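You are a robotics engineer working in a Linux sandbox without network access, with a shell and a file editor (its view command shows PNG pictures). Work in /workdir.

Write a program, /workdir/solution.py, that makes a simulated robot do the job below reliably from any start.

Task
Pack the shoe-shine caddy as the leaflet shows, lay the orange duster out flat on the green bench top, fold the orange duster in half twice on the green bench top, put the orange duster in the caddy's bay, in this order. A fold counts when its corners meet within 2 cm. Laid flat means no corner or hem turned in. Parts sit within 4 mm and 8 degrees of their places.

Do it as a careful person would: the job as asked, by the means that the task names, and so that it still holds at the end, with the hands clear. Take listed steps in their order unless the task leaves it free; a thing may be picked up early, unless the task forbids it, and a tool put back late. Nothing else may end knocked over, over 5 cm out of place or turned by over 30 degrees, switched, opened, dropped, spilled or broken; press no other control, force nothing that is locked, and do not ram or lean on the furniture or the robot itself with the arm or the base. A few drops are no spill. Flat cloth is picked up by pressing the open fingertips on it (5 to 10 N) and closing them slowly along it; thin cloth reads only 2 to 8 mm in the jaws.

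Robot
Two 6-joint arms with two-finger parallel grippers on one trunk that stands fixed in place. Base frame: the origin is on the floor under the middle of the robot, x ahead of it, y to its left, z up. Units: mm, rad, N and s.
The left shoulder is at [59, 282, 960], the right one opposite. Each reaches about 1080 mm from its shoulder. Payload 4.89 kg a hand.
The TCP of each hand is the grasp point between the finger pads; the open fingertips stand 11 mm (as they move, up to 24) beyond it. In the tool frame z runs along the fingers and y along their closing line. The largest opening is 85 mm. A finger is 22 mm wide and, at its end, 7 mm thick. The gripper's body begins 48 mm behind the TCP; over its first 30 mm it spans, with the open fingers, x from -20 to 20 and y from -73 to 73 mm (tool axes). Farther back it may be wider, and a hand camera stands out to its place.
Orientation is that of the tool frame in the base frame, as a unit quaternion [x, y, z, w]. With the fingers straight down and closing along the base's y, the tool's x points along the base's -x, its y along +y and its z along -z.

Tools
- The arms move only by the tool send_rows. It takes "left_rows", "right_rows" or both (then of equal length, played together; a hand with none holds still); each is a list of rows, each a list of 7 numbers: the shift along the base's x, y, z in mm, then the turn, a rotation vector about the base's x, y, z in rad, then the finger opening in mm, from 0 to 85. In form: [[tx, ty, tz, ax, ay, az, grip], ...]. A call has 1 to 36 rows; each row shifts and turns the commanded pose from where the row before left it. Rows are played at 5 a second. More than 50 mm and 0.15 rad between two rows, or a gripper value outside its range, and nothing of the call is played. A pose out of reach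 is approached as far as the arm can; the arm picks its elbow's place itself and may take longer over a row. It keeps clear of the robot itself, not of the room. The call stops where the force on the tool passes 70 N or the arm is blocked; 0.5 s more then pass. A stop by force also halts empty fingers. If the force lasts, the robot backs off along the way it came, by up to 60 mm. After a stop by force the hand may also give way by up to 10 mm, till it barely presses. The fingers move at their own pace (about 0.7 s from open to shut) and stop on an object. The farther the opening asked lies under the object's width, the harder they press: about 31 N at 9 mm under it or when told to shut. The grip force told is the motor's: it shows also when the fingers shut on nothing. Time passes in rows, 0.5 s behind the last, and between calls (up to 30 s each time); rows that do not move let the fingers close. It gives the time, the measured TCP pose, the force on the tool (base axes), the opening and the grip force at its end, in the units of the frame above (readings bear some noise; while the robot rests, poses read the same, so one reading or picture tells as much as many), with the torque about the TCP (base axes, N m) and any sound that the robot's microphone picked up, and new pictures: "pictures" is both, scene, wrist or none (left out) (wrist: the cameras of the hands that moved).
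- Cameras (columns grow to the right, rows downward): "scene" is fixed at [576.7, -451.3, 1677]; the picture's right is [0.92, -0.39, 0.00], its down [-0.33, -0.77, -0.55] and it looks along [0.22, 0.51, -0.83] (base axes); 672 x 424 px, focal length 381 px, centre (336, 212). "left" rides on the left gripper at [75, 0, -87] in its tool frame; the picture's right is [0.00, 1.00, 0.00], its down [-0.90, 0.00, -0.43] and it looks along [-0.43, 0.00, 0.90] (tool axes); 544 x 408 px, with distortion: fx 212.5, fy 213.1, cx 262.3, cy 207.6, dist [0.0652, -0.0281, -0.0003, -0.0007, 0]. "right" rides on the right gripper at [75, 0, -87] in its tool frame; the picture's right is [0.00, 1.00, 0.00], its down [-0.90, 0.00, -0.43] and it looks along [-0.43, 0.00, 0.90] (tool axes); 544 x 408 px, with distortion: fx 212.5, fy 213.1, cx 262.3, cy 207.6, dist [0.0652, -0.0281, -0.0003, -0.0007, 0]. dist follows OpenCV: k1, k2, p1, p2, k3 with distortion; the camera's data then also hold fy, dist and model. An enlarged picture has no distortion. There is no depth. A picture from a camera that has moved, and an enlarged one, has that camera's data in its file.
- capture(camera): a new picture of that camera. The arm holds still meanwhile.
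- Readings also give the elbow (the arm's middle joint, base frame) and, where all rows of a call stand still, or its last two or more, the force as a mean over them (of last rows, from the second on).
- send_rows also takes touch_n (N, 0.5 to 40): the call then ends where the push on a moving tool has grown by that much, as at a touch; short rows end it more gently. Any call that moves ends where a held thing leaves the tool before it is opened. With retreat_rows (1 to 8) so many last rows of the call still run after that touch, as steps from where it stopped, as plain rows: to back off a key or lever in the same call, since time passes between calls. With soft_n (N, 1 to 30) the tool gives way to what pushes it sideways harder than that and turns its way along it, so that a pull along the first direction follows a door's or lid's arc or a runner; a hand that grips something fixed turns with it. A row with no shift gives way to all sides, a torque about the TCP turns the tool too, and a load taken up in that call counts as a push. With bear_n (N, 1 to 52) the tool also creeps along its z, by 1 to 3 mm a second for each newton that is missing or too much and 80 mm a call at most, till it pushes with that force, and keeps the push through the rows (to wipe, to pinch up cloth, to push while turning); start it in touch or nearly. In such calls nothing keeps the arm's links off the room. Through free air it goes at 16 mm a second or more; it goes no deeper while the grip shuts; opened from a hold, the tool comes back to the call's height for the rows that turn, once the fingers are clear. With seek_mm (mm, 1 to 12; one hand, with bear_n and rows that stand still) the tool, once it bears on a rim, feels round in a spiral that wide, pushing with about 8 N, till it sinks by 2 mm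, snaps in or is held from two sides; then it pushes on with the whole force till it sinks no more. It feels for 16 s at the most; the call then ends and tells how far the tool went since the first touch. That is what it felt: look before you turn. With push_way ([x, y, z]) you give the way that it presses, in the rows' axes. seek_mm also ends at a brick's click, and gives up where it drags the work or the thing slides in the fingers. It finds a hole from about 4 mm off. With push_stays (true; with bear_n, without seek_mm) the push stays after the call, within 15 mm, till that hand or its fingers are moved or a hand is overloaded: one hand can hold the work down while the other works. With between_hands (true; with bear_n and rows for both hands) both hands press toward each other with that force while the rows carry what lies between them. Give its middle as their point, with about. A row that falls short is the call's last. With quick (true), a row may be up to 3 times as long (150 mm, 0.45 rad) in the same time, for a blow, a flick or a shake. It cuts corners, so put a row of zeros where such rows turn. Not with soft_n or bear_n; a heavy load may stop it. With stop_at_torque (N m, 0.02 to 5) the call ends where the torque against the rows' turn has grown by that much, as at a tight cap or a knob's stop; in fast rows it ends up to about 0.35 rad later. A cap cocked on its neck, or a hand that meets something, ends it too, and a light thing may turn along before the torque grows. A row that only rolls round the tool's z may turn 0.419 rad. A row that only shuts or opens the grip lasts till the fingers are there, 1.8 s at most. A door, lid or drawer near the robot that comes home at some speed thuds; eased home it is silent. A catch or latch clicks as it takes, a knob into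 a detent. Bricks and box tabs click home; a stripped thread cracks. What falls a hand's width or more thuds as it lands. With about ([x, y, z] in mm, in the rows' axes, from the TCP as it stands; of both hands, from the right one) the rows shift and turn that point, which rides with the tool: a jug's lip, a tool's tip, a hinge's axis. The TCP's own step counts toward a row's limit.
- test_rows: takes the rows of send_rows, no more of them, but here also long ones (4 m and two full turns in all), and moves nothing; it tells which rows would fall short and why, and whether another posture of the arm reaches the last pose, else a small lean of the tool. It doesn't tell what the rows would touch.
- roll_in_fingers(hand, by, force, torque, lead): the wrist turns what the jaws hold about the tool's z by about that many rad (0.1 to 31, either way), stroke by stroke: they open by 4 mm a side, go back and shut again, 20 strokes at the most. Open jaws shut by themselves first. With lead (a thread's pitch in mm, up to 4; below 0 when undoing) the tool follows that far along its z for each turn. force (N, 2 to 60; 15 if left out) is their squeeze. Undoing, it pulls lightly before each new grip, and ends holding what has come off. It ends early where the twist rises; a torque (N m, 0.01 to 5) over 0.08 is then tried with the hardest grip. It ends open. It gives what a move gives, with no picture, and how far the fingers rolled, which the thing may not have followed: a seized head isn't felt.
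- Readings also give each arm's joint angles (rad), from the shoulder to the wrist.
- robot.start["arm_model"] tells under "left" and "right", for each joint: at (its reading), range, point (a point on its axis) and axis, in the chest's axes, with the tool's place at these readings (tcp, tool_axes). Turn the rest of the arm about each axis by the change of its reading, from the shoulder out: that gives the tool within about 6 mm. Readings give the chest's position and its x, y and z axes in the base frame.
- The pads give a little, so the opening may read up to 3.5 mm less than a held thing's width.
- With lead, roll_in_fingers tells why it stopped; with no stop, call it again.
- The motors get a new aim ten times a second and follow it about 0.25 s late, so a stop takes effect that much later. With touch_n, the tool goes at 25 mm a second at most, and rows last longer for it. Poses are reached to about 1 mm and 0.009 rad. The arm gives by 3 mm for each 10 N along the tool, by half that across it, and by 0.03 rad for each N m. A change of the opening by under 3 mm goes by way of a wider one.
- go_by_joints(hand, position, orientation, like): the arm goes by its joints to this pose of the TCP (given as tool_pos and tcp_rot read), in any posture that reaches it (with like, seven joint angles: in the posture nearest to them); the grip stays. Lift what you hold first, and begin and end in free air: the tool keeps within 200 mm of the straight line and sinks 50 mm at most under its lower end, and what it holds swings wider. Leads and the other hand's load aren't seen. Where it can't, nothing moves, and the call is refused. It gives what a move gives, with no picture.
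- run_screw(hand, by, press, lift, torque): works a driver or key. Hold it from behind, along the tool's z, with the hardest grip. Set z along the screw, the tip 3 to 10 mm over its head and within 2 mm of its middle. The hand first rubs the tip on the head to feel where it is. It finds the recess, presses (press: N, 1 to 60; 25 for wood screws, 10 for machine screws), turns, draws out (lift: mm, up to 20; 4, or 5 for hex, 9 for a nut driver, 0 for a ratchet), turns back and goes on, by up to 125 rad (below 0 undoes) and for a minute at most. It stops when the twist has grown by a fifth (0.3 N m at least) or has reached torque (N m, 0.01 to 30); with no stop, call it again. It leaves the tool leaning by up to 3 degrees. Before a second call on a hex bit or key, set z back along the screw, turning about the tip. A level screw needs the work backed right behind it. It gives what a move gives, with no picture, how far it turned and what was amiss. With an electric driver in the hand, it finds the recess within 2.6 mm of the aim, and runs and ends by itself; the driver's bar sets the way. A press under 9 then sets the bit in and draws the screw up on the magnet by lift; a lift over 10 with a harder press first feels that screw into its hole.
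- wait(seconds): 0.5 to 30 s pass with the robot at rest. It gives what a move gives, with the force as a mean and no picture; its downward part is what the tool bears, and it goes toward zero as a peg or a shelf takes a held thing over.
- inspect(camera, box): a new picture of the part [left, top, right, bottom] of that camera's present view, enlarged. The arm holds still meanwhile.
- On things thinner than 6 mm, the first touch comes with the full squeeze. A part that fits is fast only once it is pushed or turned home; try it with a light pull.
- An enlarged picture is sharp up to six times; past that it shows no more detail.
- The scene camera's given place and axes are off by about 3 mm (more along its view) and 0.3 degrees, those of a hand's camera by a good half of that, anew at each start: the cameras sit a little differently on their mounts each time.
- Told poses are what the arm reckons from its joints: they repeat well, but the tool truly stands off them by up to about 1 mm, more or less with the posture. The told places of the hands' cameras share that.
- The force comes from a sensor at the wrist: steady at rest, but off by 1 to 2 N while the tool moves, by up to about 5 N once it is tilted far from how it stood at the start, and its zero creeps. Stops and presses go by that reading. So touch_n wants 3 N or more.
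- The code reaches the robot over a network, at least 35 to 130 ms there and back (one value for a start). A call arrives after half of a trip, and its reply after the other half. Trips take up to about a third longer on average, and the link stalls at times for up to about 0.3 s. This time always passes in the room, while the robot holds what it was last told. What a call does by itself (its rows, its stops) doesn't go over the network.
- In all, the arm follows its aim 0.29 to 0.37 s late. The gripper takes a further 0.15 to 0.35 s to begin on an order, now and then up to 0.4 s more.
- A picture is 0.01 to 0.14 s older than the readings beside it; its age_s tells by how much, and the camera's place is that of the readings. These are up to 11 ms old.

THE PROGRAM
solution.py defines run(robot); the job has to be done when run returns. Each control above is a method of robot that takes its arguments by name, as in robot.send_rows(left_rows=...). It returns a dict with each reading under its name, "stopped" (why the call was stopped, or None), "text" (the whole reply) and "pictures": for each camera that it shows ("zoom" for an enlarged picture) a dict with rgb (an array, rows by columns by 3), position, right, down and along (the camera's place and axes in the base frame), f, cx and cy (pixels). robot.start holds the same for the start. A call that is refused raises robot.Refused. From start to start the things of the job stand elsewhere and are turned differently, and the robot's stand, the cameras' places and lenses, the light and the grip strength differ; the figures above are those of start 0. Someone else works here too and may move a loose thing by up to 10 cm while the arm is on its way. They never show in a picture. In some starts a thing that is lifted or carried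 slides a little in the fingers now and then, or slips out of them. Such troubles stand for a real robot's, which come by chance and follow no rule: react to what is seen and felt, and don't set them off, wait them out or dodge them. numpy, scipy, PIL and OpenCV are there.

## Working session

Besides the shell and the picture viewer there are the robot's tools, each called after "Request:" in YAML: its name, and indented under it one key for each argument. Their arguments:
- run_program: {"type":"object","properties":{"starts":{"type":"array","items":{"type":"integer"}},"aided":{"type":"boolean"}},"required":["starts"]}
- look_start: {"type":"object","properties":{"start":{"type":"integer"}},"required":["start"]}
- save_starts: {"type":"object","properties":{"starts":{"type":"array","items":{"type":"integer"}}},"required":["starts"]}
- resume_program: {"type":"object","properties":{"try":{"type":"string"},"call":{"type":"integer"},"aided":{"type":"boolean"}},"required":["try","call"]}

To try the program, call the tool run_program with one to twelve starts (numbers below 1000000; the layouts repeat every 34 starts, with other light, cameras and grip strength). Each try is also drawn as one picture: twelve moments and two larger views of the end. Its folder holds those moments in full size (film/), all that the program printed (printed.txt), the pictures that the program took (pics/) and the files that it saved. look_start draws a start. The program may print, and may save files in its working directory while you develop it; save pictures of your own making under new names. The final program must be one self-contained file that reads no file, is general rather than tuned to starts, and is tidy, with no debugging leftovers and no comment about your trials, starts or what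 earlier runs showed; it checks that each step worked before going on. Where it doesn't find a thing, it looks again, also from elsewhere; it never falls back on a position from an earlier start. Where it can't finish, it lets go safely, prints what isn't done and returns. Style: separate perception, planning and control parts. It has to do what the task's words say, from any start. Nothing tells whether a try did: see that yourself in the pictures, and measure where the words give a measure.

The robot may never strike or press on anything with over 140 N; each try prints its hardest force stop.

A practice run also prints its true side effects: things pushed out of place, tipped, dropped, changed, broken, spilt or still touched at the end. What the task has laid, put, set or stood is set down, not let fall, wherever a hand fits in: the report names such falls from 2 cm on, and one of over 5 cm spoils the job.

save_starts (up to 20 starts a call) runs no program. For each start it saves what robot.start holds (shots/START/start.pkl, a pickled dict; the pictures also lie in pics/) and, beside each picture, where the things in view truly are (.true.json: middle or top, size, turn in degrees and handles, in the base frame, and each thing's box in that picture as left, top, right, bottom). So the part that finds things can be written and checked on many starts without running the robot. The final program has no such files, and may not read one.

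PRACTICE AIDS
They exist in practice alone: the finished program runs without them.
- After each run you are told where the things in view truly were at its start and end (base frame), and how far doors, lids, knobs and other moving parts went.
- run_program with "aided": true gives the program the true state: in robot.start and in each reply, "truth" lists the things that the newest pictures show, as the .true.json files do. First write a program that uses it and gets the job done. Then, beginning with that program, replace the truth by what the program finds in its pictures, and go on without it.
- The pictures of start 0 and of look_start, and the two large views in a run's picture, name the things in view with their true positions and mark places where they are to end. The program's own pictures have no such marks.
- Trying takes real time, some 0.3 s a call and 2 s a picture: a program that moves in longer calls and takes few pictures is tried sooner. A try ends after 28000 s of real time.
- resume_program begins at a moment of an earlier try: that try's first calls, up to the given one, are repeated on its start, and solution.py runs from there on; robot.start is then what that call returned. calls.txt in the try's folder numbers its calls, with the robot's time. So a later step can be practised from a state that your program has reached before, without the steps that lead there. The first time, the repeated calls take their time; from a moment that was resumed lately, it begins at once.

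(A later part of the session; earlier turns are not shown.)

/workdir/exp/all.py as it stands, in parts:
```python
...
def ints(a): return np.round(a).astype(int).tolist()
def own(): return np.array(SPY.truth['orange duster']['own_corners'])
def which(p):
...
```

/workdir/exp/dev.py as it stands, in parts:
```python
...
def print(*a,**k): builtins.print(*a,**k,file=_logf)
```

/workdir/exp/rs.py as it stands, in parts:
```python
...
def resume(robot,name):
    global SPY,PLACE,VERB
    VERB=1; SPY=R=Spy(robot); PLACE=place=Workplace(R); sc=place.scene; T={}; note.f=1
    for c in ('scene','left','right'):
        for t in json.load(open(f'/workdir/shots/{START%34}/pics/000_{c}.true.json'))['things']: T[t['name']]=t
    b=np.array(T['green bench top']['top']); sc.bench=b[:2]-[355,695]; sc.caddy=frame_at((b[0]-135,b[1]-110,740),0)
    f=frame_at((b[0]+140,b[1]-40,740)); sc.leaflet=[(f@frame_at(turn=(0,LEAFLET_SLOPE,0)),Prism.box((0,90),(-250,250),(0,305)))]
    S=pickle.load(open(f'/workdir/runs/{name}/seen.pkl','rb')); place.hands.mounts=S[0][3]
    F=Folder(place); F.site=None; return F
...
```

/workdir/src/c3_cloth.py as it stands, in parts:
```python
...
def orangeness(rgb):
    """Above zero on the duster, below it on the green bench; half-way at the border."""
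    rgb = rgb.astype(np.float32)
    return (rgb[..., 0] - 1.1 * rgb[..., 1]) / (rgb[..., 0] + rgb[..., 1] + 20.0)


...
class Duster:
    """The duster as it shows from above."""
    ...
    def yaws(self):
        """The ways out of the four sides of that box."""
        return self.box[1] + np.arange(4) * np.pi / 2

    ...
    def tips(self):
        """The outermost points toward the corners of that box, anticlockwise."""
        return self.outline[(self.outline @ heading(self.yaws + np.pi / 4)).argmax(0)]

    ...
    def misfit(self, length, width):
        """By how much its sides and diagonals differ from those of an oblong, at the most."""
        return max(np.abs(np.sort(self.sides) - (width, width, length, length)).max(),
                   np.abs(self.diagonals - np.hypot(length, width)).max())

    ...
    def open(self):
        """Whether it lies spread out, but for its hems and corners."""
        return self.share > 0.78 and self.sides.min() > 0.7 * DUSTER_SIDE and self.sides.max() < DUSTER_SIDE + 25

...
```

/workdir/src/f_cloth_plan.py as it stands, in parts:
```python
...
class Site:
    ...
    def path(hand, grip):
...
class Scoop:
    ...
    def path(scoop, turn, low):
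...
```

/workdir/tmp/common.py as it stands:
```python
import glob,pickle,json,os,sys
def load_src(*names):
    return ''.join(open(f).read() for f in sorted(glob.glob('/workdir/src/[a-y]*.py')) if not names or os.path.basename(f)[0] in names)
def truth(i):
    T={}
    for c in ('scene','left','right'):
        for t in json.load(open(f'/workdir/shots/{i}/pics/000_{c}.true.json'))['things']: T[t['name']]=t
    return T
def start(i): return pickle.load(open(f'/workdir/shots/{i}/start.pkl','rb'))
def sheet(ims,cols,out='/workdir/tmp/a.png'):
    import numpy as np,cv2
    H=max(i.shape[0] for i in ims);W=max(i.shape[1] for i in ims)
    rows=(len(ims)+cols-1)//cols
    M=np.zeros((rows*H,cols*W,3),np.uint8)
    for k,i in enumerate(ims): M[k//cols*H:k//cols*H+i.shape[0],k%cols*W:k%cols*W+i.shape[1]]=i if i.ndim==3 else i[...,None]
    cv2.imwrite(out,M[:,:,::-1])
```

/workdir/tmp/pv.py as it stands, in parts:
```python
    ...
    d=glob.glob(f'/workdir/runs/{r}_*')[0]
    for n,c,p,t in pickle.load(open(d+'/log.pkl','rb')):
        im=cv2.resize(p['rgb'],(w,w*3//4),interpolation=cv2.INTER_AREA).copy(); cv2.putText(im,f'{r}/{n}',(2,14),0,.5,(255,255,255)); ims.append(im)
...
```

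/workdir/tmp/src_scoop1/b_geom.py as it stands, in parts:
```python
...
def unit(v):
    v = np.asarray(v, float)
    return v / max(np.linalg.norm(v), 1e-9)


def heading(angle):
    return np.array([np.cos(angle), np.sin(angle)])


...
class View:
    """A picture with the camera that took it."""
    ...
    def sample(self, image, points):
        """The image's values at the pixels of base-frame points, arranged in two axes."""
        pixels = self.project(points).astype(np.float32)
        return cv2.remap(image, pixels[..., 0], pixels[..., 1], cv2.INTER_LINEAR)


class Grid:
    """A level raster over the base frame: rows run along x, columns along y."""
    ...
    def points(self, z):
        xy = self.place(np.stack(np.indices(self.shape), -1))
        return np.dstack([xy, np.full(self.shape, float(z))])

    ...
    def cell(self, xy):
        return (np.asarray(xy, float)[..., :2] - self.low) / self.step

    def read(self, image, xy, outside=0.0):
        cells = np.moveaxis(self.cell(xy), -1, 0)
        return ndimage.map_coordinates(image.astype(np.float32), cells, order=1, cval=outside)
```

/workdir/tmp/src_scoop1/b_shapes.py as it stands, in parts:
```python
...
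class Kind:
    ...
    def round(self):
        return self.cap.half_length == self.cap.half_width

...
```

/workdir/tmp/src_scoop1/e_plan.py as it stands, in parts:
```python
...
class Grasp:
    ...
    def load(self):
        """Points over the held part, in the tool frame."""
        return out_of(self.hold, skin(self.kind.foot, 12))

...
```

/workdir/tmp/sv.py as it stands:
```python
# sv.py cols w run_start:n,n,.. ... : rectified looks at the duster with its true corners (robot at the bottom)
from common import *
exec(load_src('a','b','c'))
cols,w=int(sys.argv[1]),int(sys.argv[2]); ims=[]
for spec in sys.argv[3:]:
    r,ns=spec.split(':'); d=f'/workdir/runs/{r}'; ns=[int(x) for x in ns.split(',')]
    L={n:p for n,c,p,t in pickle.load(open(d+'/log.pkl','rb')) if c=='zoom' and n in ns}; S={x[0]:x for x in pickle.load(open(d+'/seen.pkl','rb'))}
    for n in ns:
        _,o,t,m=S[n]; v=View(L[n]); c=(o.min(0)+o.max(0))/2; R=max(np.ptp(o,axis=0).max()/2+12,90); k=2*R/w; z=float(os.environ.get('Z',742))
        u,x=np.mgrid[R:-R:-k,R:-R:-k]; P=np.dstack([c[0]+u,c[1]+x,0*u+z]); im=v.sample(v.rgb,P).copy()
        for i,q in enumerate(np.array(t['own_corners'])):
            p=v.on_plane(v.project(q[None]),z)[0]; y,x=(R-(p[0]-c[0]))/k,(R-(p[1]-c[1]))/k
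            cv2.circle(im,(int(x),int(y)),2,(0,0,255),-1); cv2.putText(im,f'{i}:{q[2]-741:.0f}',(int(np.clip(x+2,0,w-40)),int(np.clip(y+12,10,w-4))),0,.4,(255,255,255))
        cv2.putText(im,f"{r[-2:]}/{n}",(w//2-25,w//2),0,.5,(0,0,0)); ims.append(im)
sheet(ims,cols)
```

View /workdir/tmp/a.png

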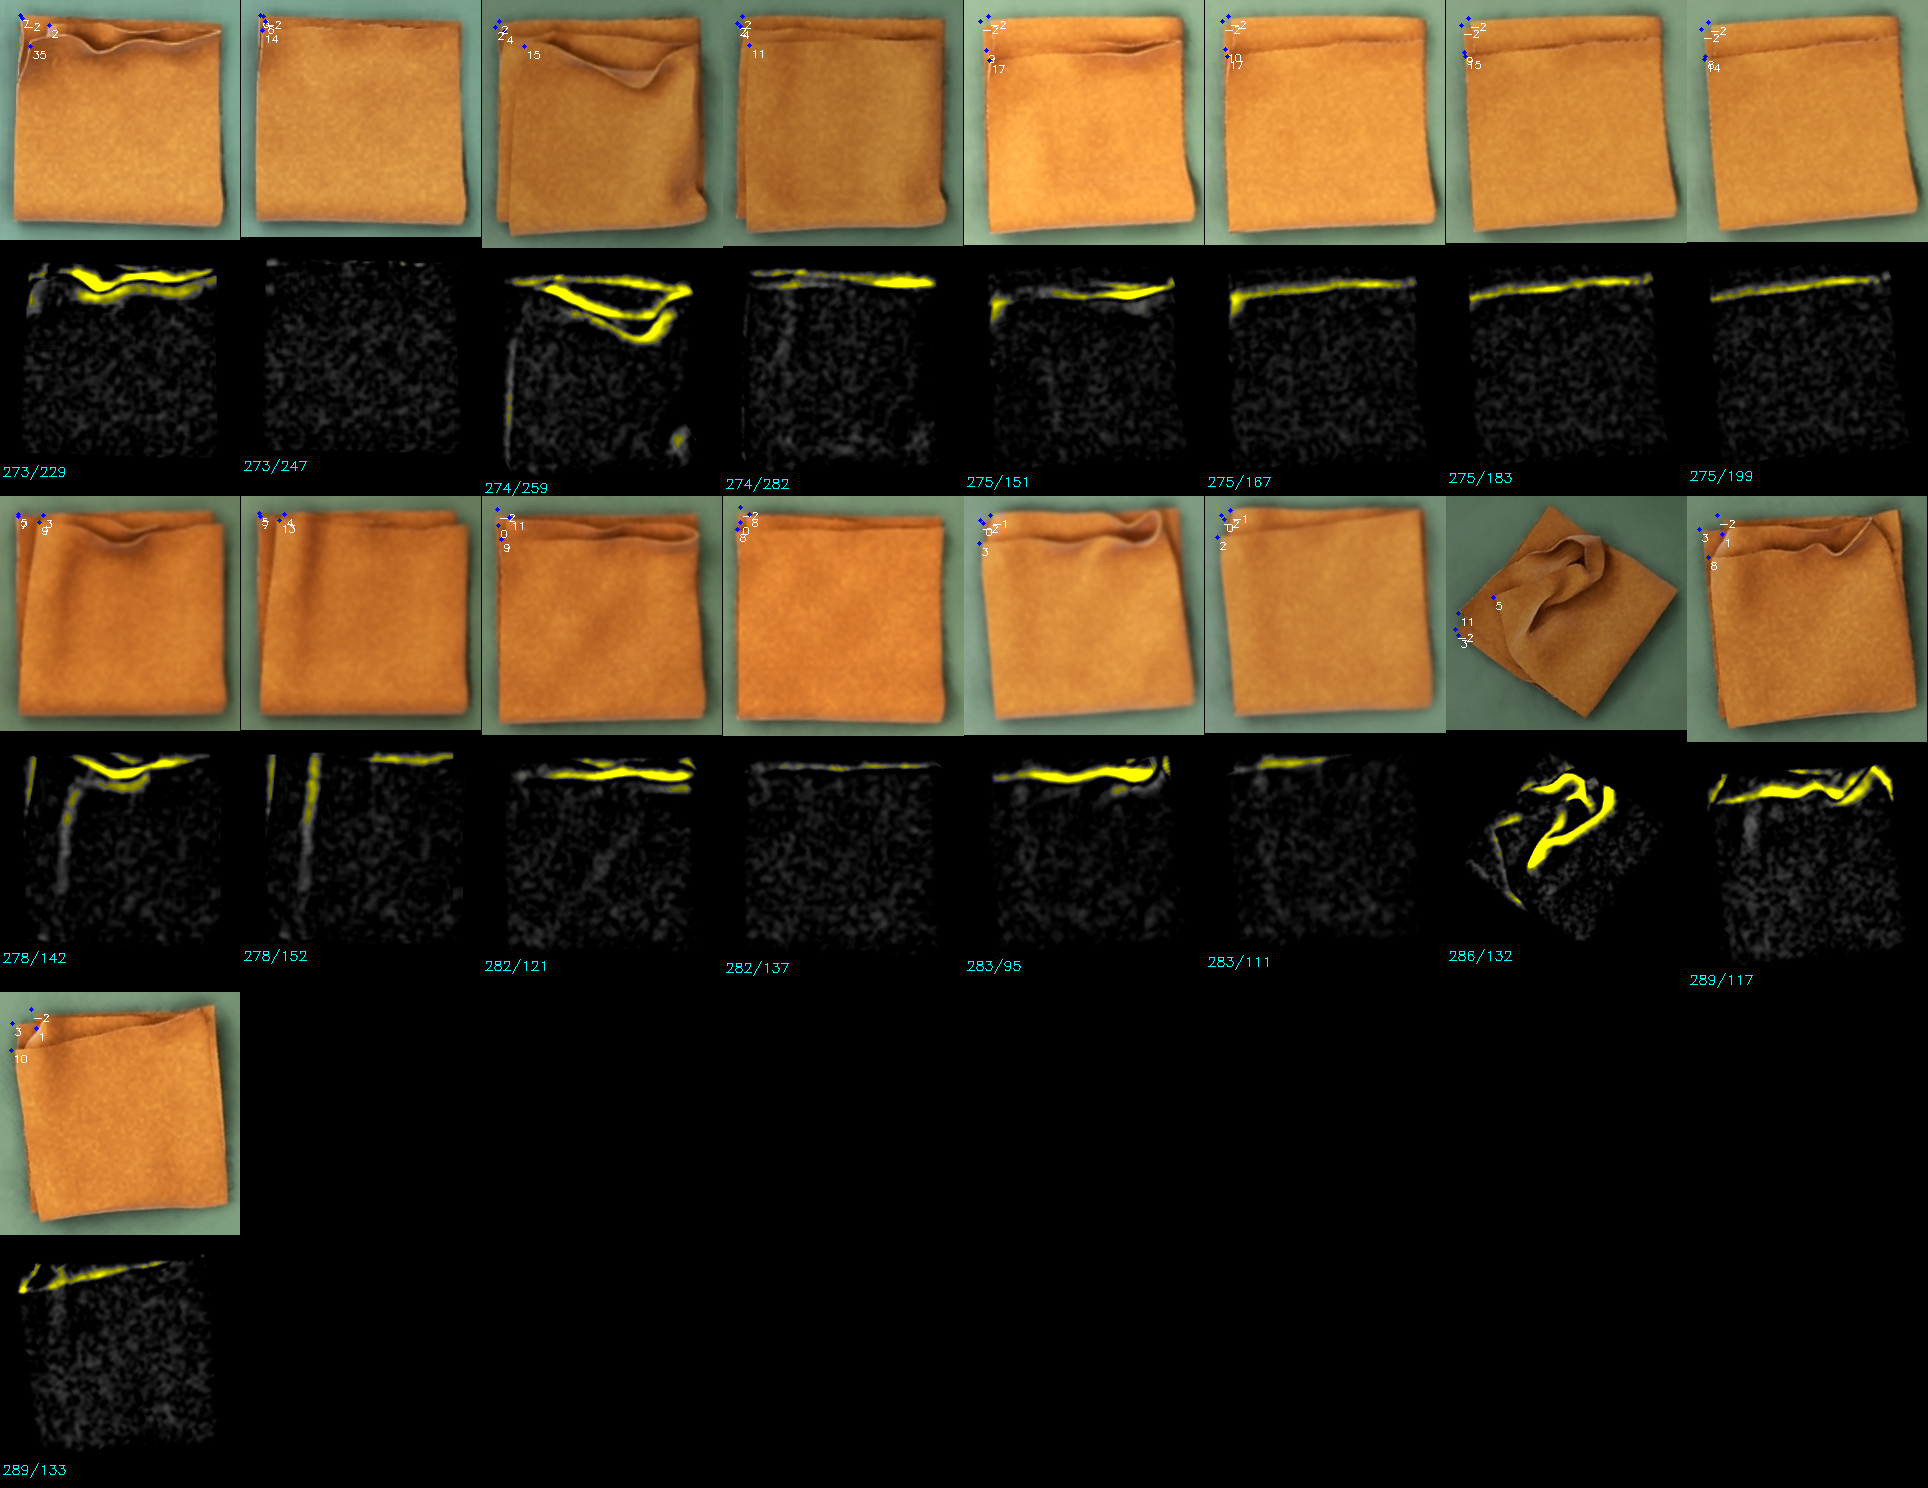

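```bash
cd /workdir; cat > tmp/cpu.py <<'E'
import pickle,sys,glob,numpy as np
for d in sorted(glob.glob(f'/workdir/runs/{sys.argv[1]}_start*')):
    H=pickle.load(open(d+'/hist.pkl','rb')); last=0; big=[]; tot=0; rowsT=0
    for n,name,k,r in H:
        if 'clock' not in r: continue
        rows=max([len(k.get(h+'_rows',[])) for h in('left','right')]); dur=rows*.2+.6
        ex=r['clock']-last-dur; last=r['clock']; rowsT+=dur
        if 'touch_n' not in k and 'bear_n' not in k:
            tot+=max(ex,0)
            if ex>4: big.append((n,round(ex)))
    real=[l for l in open(d+'/dev.txt') if l.startswith('real')]
    print(d[-3:],len(H),'clock',round(last),'rows',round(rowsT),'extra',round(tot),'pics',sum(h[1] in('capture','inspect') for h in H),real[-1][5:10] if real else '',big)
E
python3 tmp/cpu.py 110; python3 tmp/cpu.py 105 | head -5; grep -h -B1 "laid" runs/110_start*/dev.txt runs/105_start*/dev.txt | grep -v "^--" | sed -E 's/^\[[^]]*\]//' | paste - - | cut -c1-80
```

```text
273 294 clock 695 rows 620 extra 94 pics 32 1415. [(25, 4), (81, 5), (134, 5), (221, 5), (284, 5)]
274 321 clock 778 rows 661 extra 112 pics 31 1429. [(31, 5), (156, 5), (185, 5), (302, 6), (311, 5)]
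275 221 clock 518 rows 466 extra 78 pics 22 889.2 [(25, 9), (114, 7), (141, 7), (203, 7), (210, 5), (219, 6)]
276 283 clock 658 rows 616 extra 96 pics 21 1362. [(27, 6), (60, 5), (127, 5), (226, 8), (232, 5)]
277 306 clock 705 rows 619 extra 100 pics 25 1430. [(59, 5), (89, 5), (147, 5), (165, 5), (256, 5), (271, 5), (290, 5)]
278 262 clock 654 rows 561 extra 109 pics 25 1447. [(25, 5), (32, 5), (57, 5), (88, 5), (108, 5), (115, 5), (129, 4), (134, 5), (169, 5), (178, 5), (213, 5), (241, 5)]
279 304 clock 745 rows 648 extra 113 pics 27 1383. [(25, 4), (57, 5), (78, 5), (144, 5), (261, 5), (286, 5)]
281 300 clock 729 rows 643 extra 105 pics 28 1386. [(25, 5), (31, 5), (74, 5), (96, 5), (136, 5), (166, 5), (184, 5), (232, 5)]
282 310 clock 744 rows 664 extra 110 pics 28 1444. [(31, 5), (80, 5), (157, 6), (168, 5), (240, 5), (267, 5), (294, 5)]
283 282 clock 710 rows 599 extra 98 pics 28 1354. [(49, 5), (72, 5), (148, 5), (165, 5), (216, 5), (267, 5)]
286 265 clock 614 rows 511 extra 94 pics 23 1373. [(53, 5), (77, 5), (184, 5), (198, 5), (215, 5)]
289 269 clock 644 rows 564 extra 80 pics 30 1366. [(25, 4), (31, 5), (45, 5), (200, 5), (229, 5)]
239 324 clock 779 rows 675 extra 102 pics 34 1372. [(55, 5), (73, 5), (91, 5), (131, 5), (159, 5), (293, 5)]
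240 356 clock 858 rows 728 extra 126 pics 34 1361. [(31, 5), (55, 5), (77, 5), (111, 5), (162, 5), (202, 5), (220, 5), (238, 5), (261, 5), (309, 5)]
241 357 clock 846 rows 773 extra 99 pics 37 1392. [(56, 5), (199, 5), (261, 5), (276, 5), (294, 5)]
242 355 clock 883 rows 758 extra 134 pics 38 1412. [(33, 5), (63, 5), (107, 5), (242, 5), (257, 5), (310, 5)]
243 427 clock 937 rows 983 extra 75 pics 26 1366. []
 pinched  l:- w6.8 g11	 laid  5.2
 pinched  l:- w3.2 g22	 laid  2.4
 pinched  l:- w6.4 g20	 laid  4.8
 pinched  l:- w11.5 g35	 laid  10.1
 pinched  l:- w3.7 g29	 laid  3.0
 pinched  l:- w4.4 g5	 laid  4.1
 pinched  l:- w6.5 g17	 laid  5.9
 pinched  l:- w6.2 g25	 laid  5.1
 pinched  l:- w6.4 g26	 laid  3.5
 pinched  l:- w2.3 g41	 laid  2.3
 pinched  l:- w3.2 g44	 laid  3.2
 pinched  r:- w16.8 g24	 laid  4.4
 pinched  l:2 w4.0 g29	 laid  3.6
 pinched  l:- w4.0 g39	 laid  4.0
 pinched  l:0 w7.2 g4	 laid  4.4
 pinched  l:- w6.5 g22	 laid  3.9
 pinched  l:2 w3.9 g34	 laid  3.9
 pinched  l:- w6.8 g21	 laid  6.0
 pinched  l:1 w4.4 g29	 laid  4.0
 pinched  l:- w4.4 g28	 laid  4.4
 pinched  l:2 w6.5 g4	 laid  4.4
 pinched  l:- w3.6 g13	 laid  3.6
 pinched  l:- w9.6 g30	 laid  4.4
 pinched  l:0 w4.4 g22	 laid  4.4
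 pinched  l:- w6.7 g21	 laid  4.8
 pinched  l:0 w4.8 g23	 laid  4.5
 pinched  r:- w6.3 g20	 laid  6.1
 pinched  l:1 w5.7 g18	 laid  5.2
```

```bash
cd /workdir; cat src/b_geom.py src/a_head.py; cat tmp/site4.py; cat src/z_main.py
```

```text
# ======================================================================================
# Geometry
# ======================================================================================

FINGERS_DOWN = np.diag([-1.0, 1.0, -1.0, 1.0])


def other(hand):
    return HANDS[1 - HANDS.index(hand)]


def unit(v):
    v = np.asarray(v, float)
    return v / max(np.linalg.norm(v), 1e-9)


def heading(angle):
    return np.array([np.cos(angle), np.sin(angle)])


def angle_of(v):
    return float(np.arctan2(v[1], v[0]))


def left_of(v):
    return np.array([-v[1], v[0]])


def wrap(angle, period=2 * np.pi):
    return (angle + period / 2) % period - period / 2


def at(xy, z):
    return np.array([xy[0], xy[1], z], float)


def turn2(angle):
    c, s = np.cos(angle), np.sin(angle)
    return np.array([[c, -s], [s, c]])


def frame_at(pos=(0, 0, 0), yaw=0.0, turn=(0, 0, 0)):
    """A frame as a 4 x 4 matrix: turned by yaw, then by the rotation vector turn."""
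    frame = np.eye(4)
    frame[:2, :2] = turn2(yaw)
    frame[:3, :3] = cv2.Rodrigues(np.array(turn, float))[0] @ frame[:3, :3]
    frame[:3, 3] = pos
    return frame


def out_of(frame, points):
    return np.asarray(points, float) @ frame[:3, :3].T + frame[:3, 3]


def into(frame, points):
    return (np.asarray(points, float) - frame[:3, 3]) @ frame[:3, :3]


def yaw_of(frame):
    return angle_of(frame[:2, 0])


def tilt_of(frame):
    return float(np.arccos(np.clip(frame[2, 2], -1, 1)))


def nudged(frame, x, y, yaw=0.0):
    """The frame shifted along the bench and turned about the vertical through its origin."""
    turned = frame_at(frame[:3, 3] + [x, y, 0], yaw)
    turned[:3, :3] = turned[:3, :3] @ frame[:3, :3]
    return turned


@dataclass(frozen=True)
class Prism:
    """An upright prism over a rounded rectangle, in the frame of the thing it belongs to."""
    half_length: float
    half_width: float
    low: float
    high: float
    rounding: float = 0.0
    middle: tuple = (0.0, 0.0)

    @staticmethod
    def disc(radius, low, high, middle=(0.0, 0.0)):
        return Prism(radius, radius, low, high, radius, middle)

    @staticmethod
    def box(xs, ys, zs):
        return Prism(np.ptp(xs) / 2, np.ptp(ys) / 2, *zs, 0.0, (np.mean(xs), np.mean(ys)))

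    @cached_property
    def core(self):
        return np.array([self.half_length, self.half_width]) - self.rounding

    def rim(self, z):
        count = 32 if self.rounding else 4
        ways = heading((np.arange(count) + 0.5) * 2 * np.pi / count).T
        return np.c_[self.middle + ways * self.rounding + np.sign(ways) * self.core, np.full(count, z)]

    @property
    def corners(self):
        return np.vstack([self.rim(self.low), self.rim(self.high)])

    def grown(self, by):
        return Prism(self.half_length + by, self.half_width + by, self.low - by, self.high + by,
                     self.rounding and self.rounding + by, self.middle)

    def side_distance(self, points):
        x, y = (np.abs(points[..., i] - self.middle[i]) - self.core[i] for i in (0, 1))
        return np.hypot(np.maximum(x, 0), np.maximum(y, 0)) + np.minimum(np.maximum(x, y), 0) - self.rounding

    def distance(self, points):
        side = self.side_distance(points)
        upright = np.maximum(self.low - points[..., 2], points[..., 2] - self.high)
        return (np.hypot(np.maximum(side, 0), np.maximum(upright, 0))
                + np.minimum(np.maximum(side, upright), 0))


def skin(piece, spacing):
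    """Points over a prism's surface."""
    halves = (piece.half_length, piece.half_width)
    xs, ys, zs = [np.linspace(a, b, 2 + int((b - a) / spacing)) for a, b in
                  [(-half, half) for half in halves] + [(piece.low, piece.high)]]
    points = np.stack(np.meshgrid(xs, ys, zs), -1).reshape(-1, 3)
    outer = np.any(np.abs(points[:, :2]) >= halves, 1) | np.isin(points[:, 2], (piece.low, piece.high))
    points = points[outer]
    if piece.rounding == piece.half_length:
        radius = np.maximum(np.linalg.norm(points[:, :2], axis=1, keepdims=True), piece.rounding)
        points[:, :2] *= piece.rounding / radius
    return points + at(piece.middle, 0)


@dataclass(frozen=True, eq=False)
class Pose:
    """A pose of the TCP: turned by yaw about the vertical, then leant.

    At yaw 0 the jaws close along y and the camera is on the robot's side. lean is the
    level way in which the fingers point, its length the angle from straight down.
    """
    pos: np.ndarray
    yaw: float = 0.0
    lean: np.ndarray = field(default_factory=lambda: np.zeros(2))

    @cached_property
    def frame(self):
        return frame_at(self.pos, self.yaw, (self.lean[1], -self.lean[0], 0.0)) @ FINGERS_DOWN

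    @property
    def rot(self):
        return self.frame[:3, :3]

    @staticmethod
    def from_rot(pos, rot, yaw_near=0.0):
        lean = unit(rot[:2, 2]) * np.arccos(np.clip(-rot[2, 2], -1, 1))
        upright = Rotation.from_rotvec([-lean[1], lean[0], 0.0]).as_matrix() @ rot
        yaw = yaw_near + wrap(angle_of(-upright[:2, 0]) - yaw_near)
        return Pose(np.array(pos, float), yaw, lean)

    def moved(self, shift):
        return replace(self, pos=self.pos + shift)

    def at_height(self, z):
        return replace(self, pos=at(self.pos, z))

    def toward(self, other, share):
        return Pose(self.pos + share * (other.pos - self.pos),
                    self.yaw + share * (other.yaw - self.yaw),
                    self.lean + share * (other.lean - self.lean))

    def turn_to(self, other):
        """An upper bound of the angle turned on the way to the other pose."""
        return float(np.hypot(other.yaw - self.yaw, np.linalg.norm(other.lean - self.lean)))


class View:
    """A picture with the camera that took it."""

    def __init__(self, picture, mount=np.eye(4)):
        """mount is the camera's true frame within the frame that the picture tells."""
        self.rgb = np.ascontiguousarray(picture["rgb"])
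        told = frame_at(picture["position"])
        told[:3, :3] = np.array([picture[k] for k in ("right", "down", "along")]).T
        self.frame = told @ mount
        self.origin, self.axes = self.frame[:3, 3], self.frame[:3, :3].T
        self.hidden = np.zeros(self.rgb.shape[:2], np.uint8)
        self.focal = np.array([picture["f"], picture.get("fy", picture["f"])], float)
        self.centre = np.array([picture["cx"], picture["cy"]], float) - 0.5
        self.dist = np.array(picture.get("dist", np.zeros(5)), float)
        self.size = np.array(self.rgb.shape[1::-1])

    def project(self, points):
        """Pixels of base-frame points; those out of the lens's field land far outside."""
        local = (np.asarray(points, float) - self.origin) @ self.axes.T
        depth = np.maximum(local[..., 2], 1e-3)
        x, y = local[..., 0] / depth, local[..., 1] / depth
        r2 = np.minimum(x * x + y * y, 2.6)
        k1, k2, p1, p2, k3 = self.dist
        radial = 1 + r2 * (k1 + r2 * (k2 + r2 * k3))
        x, y = np.clip(x, -5, 5), np.clip(y, -5, 5)
        bent = np.stack([x * radial + 2 * p1 * x * y + p2 * (r2 + 2 * x * x),
                         y * radial + 2 * p2 * x * y + p1 * (r2 + 2 * y * y)], -1)
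        return bent * self.focal + self.centre

    def on_plane(self, pixels, z):
        """Base-frame points where the pixels' rays meet the level plane at height z."""
        pixels = np.asarray(pixels, float)
        flat = (pixels.reshape(-1, 1, 2) - self.centre) / self.focal
        flat = cv2.undistortPoints(flat, np.eye(3), self.dist).reshape(-1, 2)
        rays = np.c_[flat, np.ones(len(flat))] @ self.axes
        length = (z - self.origin[2]) / np.minimum(rays[:, 2], -1e-3)
        return (self.origin + rays * length[:, None]).reshape(pixels.shape[:-1] + (3,))

    def sees(self, points, margin=0):
        pixels = self.project(points)
        return np.all((pixels >= margin) & (pixels <= self.size - 1 - margin), -1)

    def cover(self, mask, points):
        """Mark in a mask what the convex body with these corners covers."""
        hull = cv2.convexHull(np.round(self.project(points)).astype(np.int32))
        cv2.fillConvexPoly(mask, hull, 1)
        cv2.polylines(mask, [hull], True, 1, 5)

    def shows(self, points, hidden=None):
        columns, rows = np.moveaxis(np.clip(self.project(points), 0, self.size - 1).astype(int), -1, 0)
        return self.sees(points, 2) & ((self.hidden if hidden is None else hidden)[rows, columns] == 0)

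    def sample(self, image, points):
        """The image's values at the pixels of base-frame points, arranged in two axes."""
        pixels = self.project(points).astype(np.float32)
        return cv2.remap(image, pixels[..., 0], pixels[..., 1], cv2.INTER_LINEAR)


class Grid:
    """A level raster over the base frame: rows run along x, columns along y."""

    def __init__(self, low, high, step):
        self.low, self.step = np.array(low, float), step
        self.shape = tuple(np.ceil((np.array(high) - self.low) / step).astype(int))

    def points(self, z):
        xy = self.place(np.stack(np.indices(self.shape), -1))
        return np.dstack([xy, np.full(self.shape, float(z))])

    def place(self, cells):
        return self.low + np.asarray(cells, float) * self.step

    def cell(self, xy):
        return (np.asarray(xy, float)[..., :2] - self.low) / self.step

    def read(self, image, xy, outside=0.0):
        cells = np.moveaxis(self.cell(xy), -1, 0)
        return ndimage.map_coordinates(image.astype(np.float32), cells, order=1, cval=outside)

"""Pack the shoe-shine caddy, spread the duster, fold it twice and put it in the bay.

Layout of this file: known shapes, geometry, perception, planning, control, the job.
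Lengths are in mm, angles in rad, all in the robot's base frame unless said otherwise.
"""
import itertools
from dataclasses import dataclass, field, replace
from functools import cached_property, lru_cache, partial

import cv2
import numpy as np
from scipy import ndimage, optimize
from scipy.spatial.transform import Rotation

HANDS = ("left", "right")
UP = np.array([0.0, 0.0, 1.0])
DOWN = [0, 0, -1]
BENCH_Z = 740.0

from s1 import *
def shifted(i,bx,by):
    sc=scene_of(i); d=np.array([bx,by])-(sc.bench+BENCH_SIZE/2); T=frame_at(at(d,0))
    sc.bench=sc.bench+d; sc.caddy=T@sc.caddy; sc.leaflet=[(T@f,p) for f,p in sc.leaflet]
    for p in sc.parts: p.frame=None if p.frame is None else T@p.frame
    return sc
def chain(arms,sc,site):
    f=plan_first_fold(arms,sc,site,Duster.oblong(site.middle,heading(site.yaw),270,270))
    if not f: return ' NO FOLD'
    half=Duster.oblong(site.middle+67.5*f.way,f.way,135,270); g=next(plan_second_folds(arms,sc,half,-f.way))
    pk=Packet(site.middle+67.5*(f.way+g.way),np.array([-f.way,-g.way])); out=f" f1 {f.way[0]:.0f} f2 {g.way[1]:.0f}"
    for _ in range(3):
        p=plan_next_push(arms,sc,pk)
        if not p: return out+' NO PUSH'
        pk=p.result; out+=f" push {p.turn:.2f} {p.shift.astype(int)}"
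        k=plan_stow(arms,sc,pk)
        if k: q,path=k; return out+f" tip {pk.corners[0].astype(int)} {q.hand[0]} psi {angle_of(q.lean):.2f} {np.linalg.norm(q.lean):.2f} turn {path[-1].yaw-q.yaw:.1f} low {tip_of(path[-1])[2]-752:.0f} lean {np.linalg.norm(path[-1].lean):.2f}"
    return out+' NO END'
if __name__=='__main__':
  for a in sys.argv[1:]:
    i,*b=map(int,a.split(',')); sc=shifted(i,*b) if b else scene_of(i); s=start(i); arms={h:Arm(s,h) for h in HANDS}; t0=time.time()
    near=out_of(sc.caddy,(-30,290,0))[:2]; site=find_site(arms,sc,near); t1=time.time()
    if not site: print(a,'NO SITE'); continue
    print(f"{i} {(sc.bench+BENCH_SIZE/2).astype(int)} site {site.middle.astype(int)} {site.yaw}"+chain(arms,sc,site),f'{t1-t0:.0f}+{time.time()-t1:.0f}s',flush=True)


# ======================================================================================
# The whole job
# ======================================================================================

def run(robot):
    place = Workplace(robot)
    try:
        place.get_bearings()
        Packer(place).pack()
        Folder(place).finish()
        print("Done: the caddy is packed, and the duster lies folded in its bay.")
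    except (Trouble, robot.Refused) as trouble:
        place.let_go()
        undone = [f"packing the {part.name}" for part in place.scene.loose] + ["folding and stowing the duster"]
        print(f"Stopped: {trouble}. Not done: {', '.join(undone)}.")
```

```bash
cd /workdir/tmp; grep -h "PUSHED\|duster:\|STOWED\|SCOOPED\|drawn" ../runs/110_start27[38]/dev.txt ../runs/109*/dev.txt | cut -c1-200; grep -h "seen" ../runs/109*/dev.txt | tail -5;  for r in 105 098; do grep -h "FOLD2" ../runs/${r}_start*/dev.txt | cut -c1-100; echo; done; Z=748 python3 sv.py 5 380 110_start283:111,121,133 110_start289:143,155 110_start282:137,147,153 110_start274:292,298 110_start275:215 110_start273:275 110_start278:168
```

```text
PUSHED SPREAD 18 xy 9 [[1, -2, 8], [-2, 2, 9], [-8, 0, 16]] turn 0.00 by [1, 60] off [0, -4] 0.03 over -131 true -132 z 16
PUSHED SPREAD 26 xy 15 [[3, -7, 5], [0, -6, 11], [-5, -14, 21]] turn -0.01 by [-173, 75] off [23, -27] 0.28 over 35 true 37 z 1
duster: there is no way to the bay; looking again
PUSHED SPREAD 16 xy 16 [[2, -16, 1], [0, -16, 3], [-4, -3, 9]] turn 0.00 by [0, 60] off [2, -4] -0.02 over -184 true -190 z 15
PUSHED SPREAD 13 xy 9 [[-2, 0, 2], [-2, 9, 6], [-6, 8, 9]] turn 0.02 by [-224, 75] off [20, -13] 0.09 over 27 true 21 z -2
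duster: there is no way to the bay; looking again
PUSHED SPREAD 8 xy 7 [[-1, 2, 2], [0, 2, 4], [-7, 1, 4]] l turn 0.26 over 29 true [29, 28, 28, 30] z [0, 0, -2, -4] yawerr 0.17
PUSHED SPREAD 8 xy 8 [[-1, 0, 2], [-7, -1, 3], [1, -1, 4]] l turn -0.17 over 24 true [27, 26, 25, 25] z [-24, -23, -25, -27] yawerr 0.20
SCOOPED SPREAD 6 xy 6 l w4.3 lean 1.35 psi -1.06 depth [31, 34, 32, 29]
    drawn SPREAD 6 xy 6 4.3
STOWED SPREAD 11 xy 10 [[0, 0, 2], [-1, -2, 3], [-10, -1, 3]] turn -0.0 low 34 wall -4 skew 6 True
[1 245 r2] seen  0.26/0.27 [136, 136, 131, 134, 190, 189] box [139, 141] top 760.0 
[7 264 r26] seen  0.26/0.27 [133, 131, 133, 135, 187, 189] box [139, 140] top 755.0 
[13 278 r40] seen  0.23/0.25 [119, 121, 133, 135, 182, 176] box [136, 140] top 756.0 
[25 317 r109] seen  0.24/0.26 [134, 118, 132, 131, 178, 187] box [139, 137] top 779.0 
FOLD2 [64, 75, 89] SPREAD 70 xy 70 [[0, 3, 2], [-70, -3, 7], [-61, -3, 23]] True
FOLD2 [0, 0, 0] SPREAD 27 xy 27 [[15, 23, 1], [0, 2, 2], [8, 15, 8]] True
FOLD2 [17, 18, 0] SPREAD 22 xy 22 [[-21, -4, 3], [-6, -1, 3], [-1, 0, 4]] True
FOLD2 [0, 0, 0] SPREAD 23 xy 23 [[-21, -8, 3], [-6, -1, 3], [-2, -1, 4]] True
FOLD2 [19, 17, 0] SPREAD 28 xy 22 [[3, 0, 7], [3, 3, 11], [-18, -3, 21]] True
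FOLD2 [11, 0, 0] SPREAD 16 xy 15 [[3, 0, 3], [4, 0, 5], [-10, -5, 8]] True
FOLD2 [13, 14, 0] SPREAD 21 xy 17 [[3, -3, 2], [-14, -1, 13], [-11, 3, 18]] True
FOLD2 [12, 9, 0] SPREAD 20 xy 16 [[3, -2, 2], [-14, -1, 13], [-9, 4, 17]] True
FOLD2 [0, 30, 0] SPREAD 26 xy 25 [[-6, -4, 0], [6, 7, 10], [-18, 1, 15]] False
FOLD2 [16, 0, 0] SPREAD 25 xy 24 [[-5, -4, 0], [8, 6, 4], [-14, -2, 10]] True
FOLD2 [17, 0, 0] SPREAD 24 xy 23 [[-5, -4, 0], [7, 6, 3], [-14, -2, 9]] True
FOLD2 [16, 0, 0] SPREAD 23 xy 23 [[-5, -4, 0], [7, 6, 4], [-14, -2, 8]] True
FOLD2 [23, 17, 0] SPREAD 33 xy 32 [[-8, -17, 0], [3, -7, 3], [-27, -17, 10]] True
FOLD2 [20, 0, 0] SPREAD 33 xy 32 [[-8, -18, 0], [5, -11, 3], [-24, -21, 6]] False
FOLD2 [21, 0, 0] SPREAD 33 xy 33 [[-9, -18, 0], [3, -12, 3], [-25, -20, 6]] False
FOLD2 [0, 0, 0] SPREAD 33 xy 33 [[-9, -17, 0], [4, -11, 3], [-25, -20, 6]] False
FOLD2 [17, 18, 0] SPREAD 25 xy 24 [[-1, 10, 3], [-21, -3, 8], [-12, -1, 14]] True
FOLD2 [0, 11, 0] SPREAD 24 xy 24 [[-20, -6, 3], [-1, 9, 3], [-8, -2, 6]] True
FOLD2 [22, 21, 12] SPREAD 21 xy 20 [[5, 3, 6], [-10, 1, 10], [-15, 2, 12]] True
FOLD2 [19, 16, 11] SPREAD 21 xy 21 [[6, 2, 5], [-15, -1, 8], [-10, -1, 8]] True
FOLD2 [19, 15, 11] SPREAD 20 xy 20 [[5, 2, 5], [-10, -2, 7], [-15, -1, 8]] True
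FOLD2 [18, 14, 11] SPREAD 19 xy 19 [[5, 3, 5], [-10, -2, 7], [-14, -1, 8]] True
FOLD2 [9, 9, 0] SPREAD 16 xy 10 [[-1, -2, 1], [-1, 0, 10], [-10, 2, 13]] True

FOLD2 [0, 0, 0] SPREAD 9 xy 8 [[-2, 3, 1], [-1, 4, 2], [-8, 2, 3]] True
FOLD2 [60, 20, 80] SPREAD 141 xy 141 [[103, 60, 2], [140, 14, 5], [135, 7, 7]] False
FOLD2 [15, 0, 13] SPREAD 20 xy 19 [[-17, 4, 5], [-4, -2, 5], [-1, 13, 8]] True
FOLD2 [0, 0, 14] SPREAD 21 xy 21 [[-4, -2, 2], [-18, -2, 4], [-1, 10, 5]] True
FOLD2 [0, 0, 0] SPREAD 20 xy 20 [[-4, -2, 2], [-15, -2, 3], [0, 10, 5]] True
FOLD2 [0, 36, 0] SPREAD 43 xy 28 [[0, 1, 6], [-1, 17, 6], [-20, 20, 33]] True
FOLD2 [0, 0, 0] SPREAD 24 xy 15 [[0, 0, 4], [3, 2, 5], [-10, 9, 20]] True
FOLD2 [89, 89, 0] SPREAD 120 xy 119 [[3, 9, 3], [-9, 1, 7], [-92, 79, 17]] True
FOLD2 [6, 0, 0] SPREAD 18 xy 18 [[5, 7, 3], [-10, -4, 4], [-8, 1, 6]] True
FOLD2 [35, 28, 36] SPREAD 38 xy 34 [[-7, -18, 2], [-6, -17, 7], [-30, -13, 17]] True
FOLD2 [0, 25, 13] SPREAD 36 xy 35 [[5, 27, 7], [-29, 20, 8], [-4, -2, 12]] False
FOLD2 [0, 0, 12] SPREAD 33 xy 33 [[7, 24, 2], [-25, 19, 7], [-3, -2, 9]] False
FOLD2 [0, 0, 0] SPREAD 14 xy 9 [[-3, -1, 2], [-9, 3, 8], [-2, 4, 13]] True
FOLD2 [0, 13, 21] SPREAD 33 xy 28 [[10, 18, 2], [-1, -3, 6], [-6, 25, 21]] False
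FOLD2 [0, 0, 0] SPREAD 23 xy 23 [[10, 17, 2], [-2, -4, 5], [-3, 12, 17]] False
FOLD2 [18, 11, 41] SPREAD 39 xy 38 [[27, 27, 0], [7, 14, 1], [-2, 2, 3]] False
FOLD2 [11, 10, 10] SPREAD 26 xy 18 [[1, 4, 2], [-7, 6, 13], [-16, -2, 20]] True
```

View /workdir/tmp/a.png

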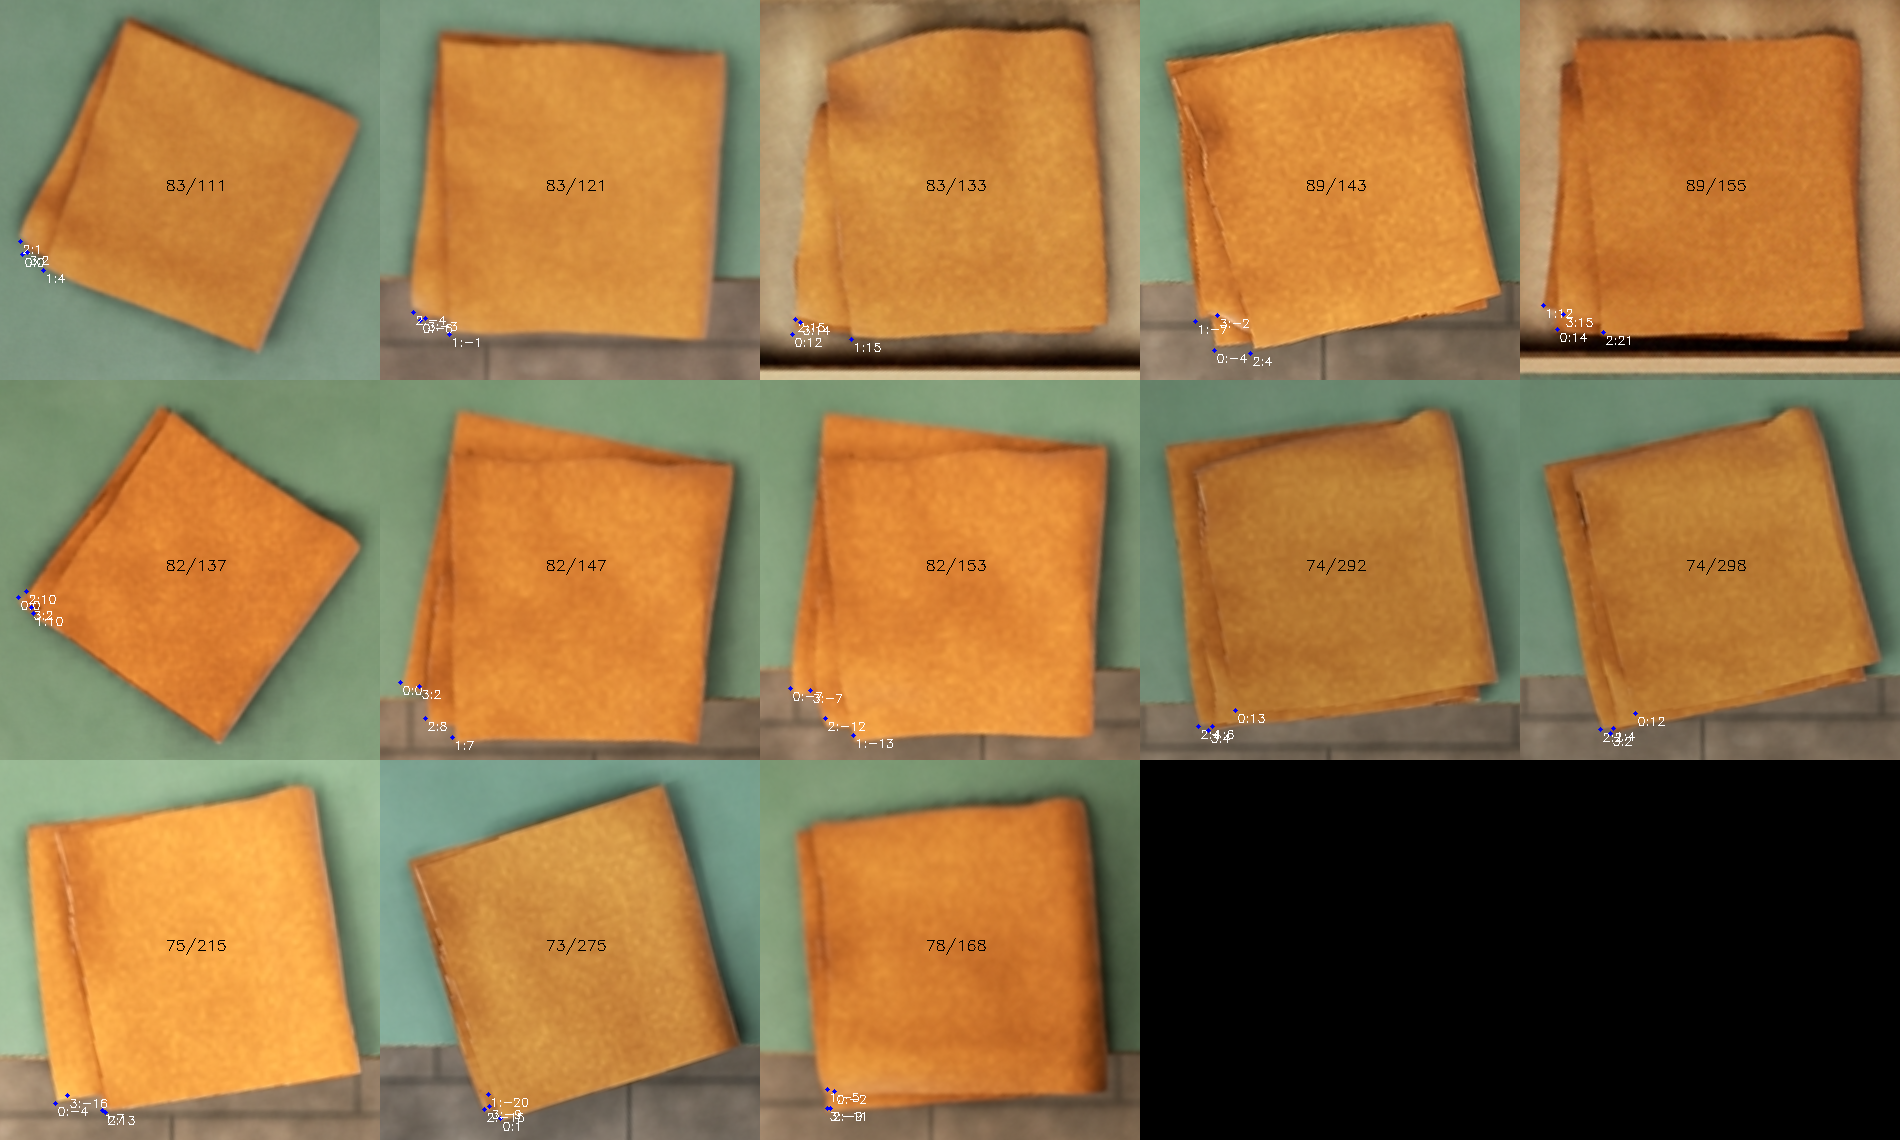

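```bash
cd /workdir/tmp; cat common.py; ls -d ../runs/*/rec.pkl | cut -d/ -f3 | cut -d_ -f1 | uniq -c | tr '\n' ' '; cat > ds.py <<'E'
# collect all looks at a once or twice folded duster: rectified picture, outline, true corners
from common import *
import glob
exec(load_src('a','b','c'))
out=[]
for d in sorted(glob.glob('/workdir/runs/*_start*')):
    no=int(d.split('/')[-1][:3])
    if no<60 or not os.path.exists(d+'/seen.pkl') or not os.path.exists(d+'/log.pkl'): continue
    try: S=pickle.load(open(d+'/seen.pkl','rb'))
    except Exception: continue
    S=[x for x in S if min(Duster(x[1]).misfit(270,135),Duster(x[1]).misfit(135,135))<28]
    if not S: continue
    L={n:p for n,c,p,t in pickle.load(open(d+'/log.pkl','rb')) if c=='zoom'}
    for n,o,t,m in S:
        if n not in L: continue
        D=Duster(o); C=np.array(t['own_corners']); twice=D.share<.38; bay=C[:,2].min()>750 and twice
        best=None
        z=(760 if bay else 748) if twice else 744
        for mount in m.values():
            v=View(L[n],mount); g=Grid(o.min(0)-25,o.max(0)+25,1.0); rgb=v.sample(v.rgb,g.points(z))
            mask=np.zeros(g.shape,np.uint8); cv2.fillPoly(mask,[np.round(g.cell(o))[:,::-1].astype(np.int32)],1)
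            sc=np.mean((orangeness(rgb)>.1)==(mask>0))
            if best is None or sc>best[0]: best=(sc,rgb,mask)
        out.append(dict(run=d.split('/')[-1].replace('_start','/'),n=n,o=o,C=C,twice=twice,bay=bay,low=g.low,rgb=best[1],mask=best[2],top=t['top_z']))
pickle.dump(out,open('ds.pkl','wb')); print(len(out),sum(x['twice'] for x in out),sum(x['bay'] for x in out))
E
time python3 ds.py
```

```text
import glob,pickle,json,os,sys
def load_src(*names):
    return ''.join(open(f).read() for f in sorted(glob.glob('/workdir/src/[a-y]*.py')) if not names or os.path.basename(f)[0] in names)
def truth(i):
    T={}
    for c in ('scene','left','right'):
        for t in json.load(open(f'/workdir/shots/{i}/pics/000_{c}.true.json'))['things']: T[t['name']]=t
    return T
def start(i): return pickle.load(open(f'/workdir/shots/{i}/start.pkl','rb'))
def sheet(ims,cols,out='/workdir/tmp/a.png'):
    import numpy as np,cv2
    H=max(i.shape[0] for i in ims);W=max(i.shape[1] for i in ims)
    rows=(len(ims)+cols-1)//cols
    M=np.zeros((rows*H,cols*W,3),np.uint8)
    for k,i in enumerate(ims): M[k//cols*H:k//cols*H+i.shape[0],k%cols*W:k%cols*W+i.shape[1]]=i if i.ndim==3 else i[...,None]
    cv2.imwrite(out,M[:,:,::-1])
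     12 065       9 066       9 067       1 068       1 069       1 070       1 071       1 072       1 073       1 076       1 077       1 078       1 079       1 080       1 081       1 082       1 083       1 085       1 086       1 087       1 088       9 090       1 095       1 096       1 097      11 098       1 099       1 100       1 101       1 102       1 103       1 104      11 105       1 109      12 110 417 259 51
real	0m8.518s
user	0m4.677s
sys	0m1.790s
```

```bash
cd /workdir/tmp; cat > te.py <<'E'
from common import *
exec(load_src('a','b','c'))
def relief(rgb,mask):
    light=np.log(rgb[...,:2].sum(2,dtype=np.float32)+10); core=ndimage.binary_erosion(mask,iterations=3).astype(np.float32)
    fine,coarse=(cv2.GaussianBlur(light*core,(0,0),s)/(cv2.GaussianBlur(core,(0,0),s)+1e-6) for s in (.8,2.5))
    return (fine-coarse)*core
def strengths(rel,tip,along,inward):
    s,d,m=np.meshgrid(np.arange(26,75,2.),np.arange(0,46.),np.arange(-.24,.25,.03),indexing='ij')
    P=tip+s[...,None]*along+(d+m*(s-18))[...,None]*inward
    return np.abs(np.median(rel(P),axis=0)).max(1)
def inset(st,thr):
    peaks=(st==ndimage.maximum_filter1d(st,11))&(st>thr)
    return np.flatnonzero(peaks).max(initial=0)
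def samples(twice):
    for x in pickle.load(open('ds.pkl','rb')):
        if x['twice']!=twice: continue
        D=Duster(x['o']); g=Grid(x['low'],x['low']+x['mask'].shape,1.0); R=relief(x['rgb'],x['mask']>0); rel=partial(g.read,R); C=x['C']
        if twice: groups=[C]
        else: groups=[C[list(p)] for p in min(([(0,1),(2,3)],[(0,3),(1,2)]),key=lambda ps:sum(np.linalg.norm(C[i]-C[j]) for i,j in ps))]
        for G in groups:
            i=np.linalg.norm(D.tips-np.median(G[:,:2],0),axis=1).argmin()
            a,b=heading(D.yaws[i]),heading(D.yaws[(i+1)%4])
            tip=(x['o']@a).max()*a+(x['o']@b).max()*b
            yield x,D,g,R,rel,G,i,a,b,tip
if __name__=='__main__':
    ims=[]; rows=[]
    for x,D,g,R,rel,G,i,a,b,tip in samples(True):
        sp=np.linalg.norm(G[:,None,:2]-G[:,:2],axis=2).max()
        if int(x['run'][:3])<89 or sp>45: continue
        tip=D.tips[i]; a,b=unit(D.tips[i-1]-tip),unit(D.tips[(i+1)%4]-tip)
        sa,sb=strengths(rel,tip,a,b),strengths(rel,tip,b,a)
        u,v=np.mgrid[-12:85:.6,-12:85:.6]; P=tip+u[...,None]*a+v[...,None]*b
        im=np.dstack([g.read(x['rgb'][...,c],P) for c in range(3)]).astype(np.uint8); r=np.clip(128+rel(P)*2500,0,255).astype(np.uint8); r=np.dstack([r]*3).copy()
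        for q in G: cv2.circle(im,(int(((q[:2]-tip)@b+12)/.6),int(((q[:2]-tip)@a+12)/.6)),2,(0,0,255),-1)
        ia,ib=inset(sa,.015),inset(sb,.015)
        cv2.putText(im,f"{x['run']}/{x['n']}",(30,150),0,.4,(0,0,0)); cv2.putText(r,f"{sp:.0f}: {ia},{ib} {sa[ia]:.3f} {sb[ib]:.3f}",(2,150),0,.4,(255,255,0))
        ims.append((sp,np.vstack([im,r])))
    ims.sort(key=lambda t:t[0]); print(len(ims)); k=int(sys.argv[1])
    sheet([i for _,i in ims[k::2]],12)
E
python3 te.py 0
```

```text
147
```

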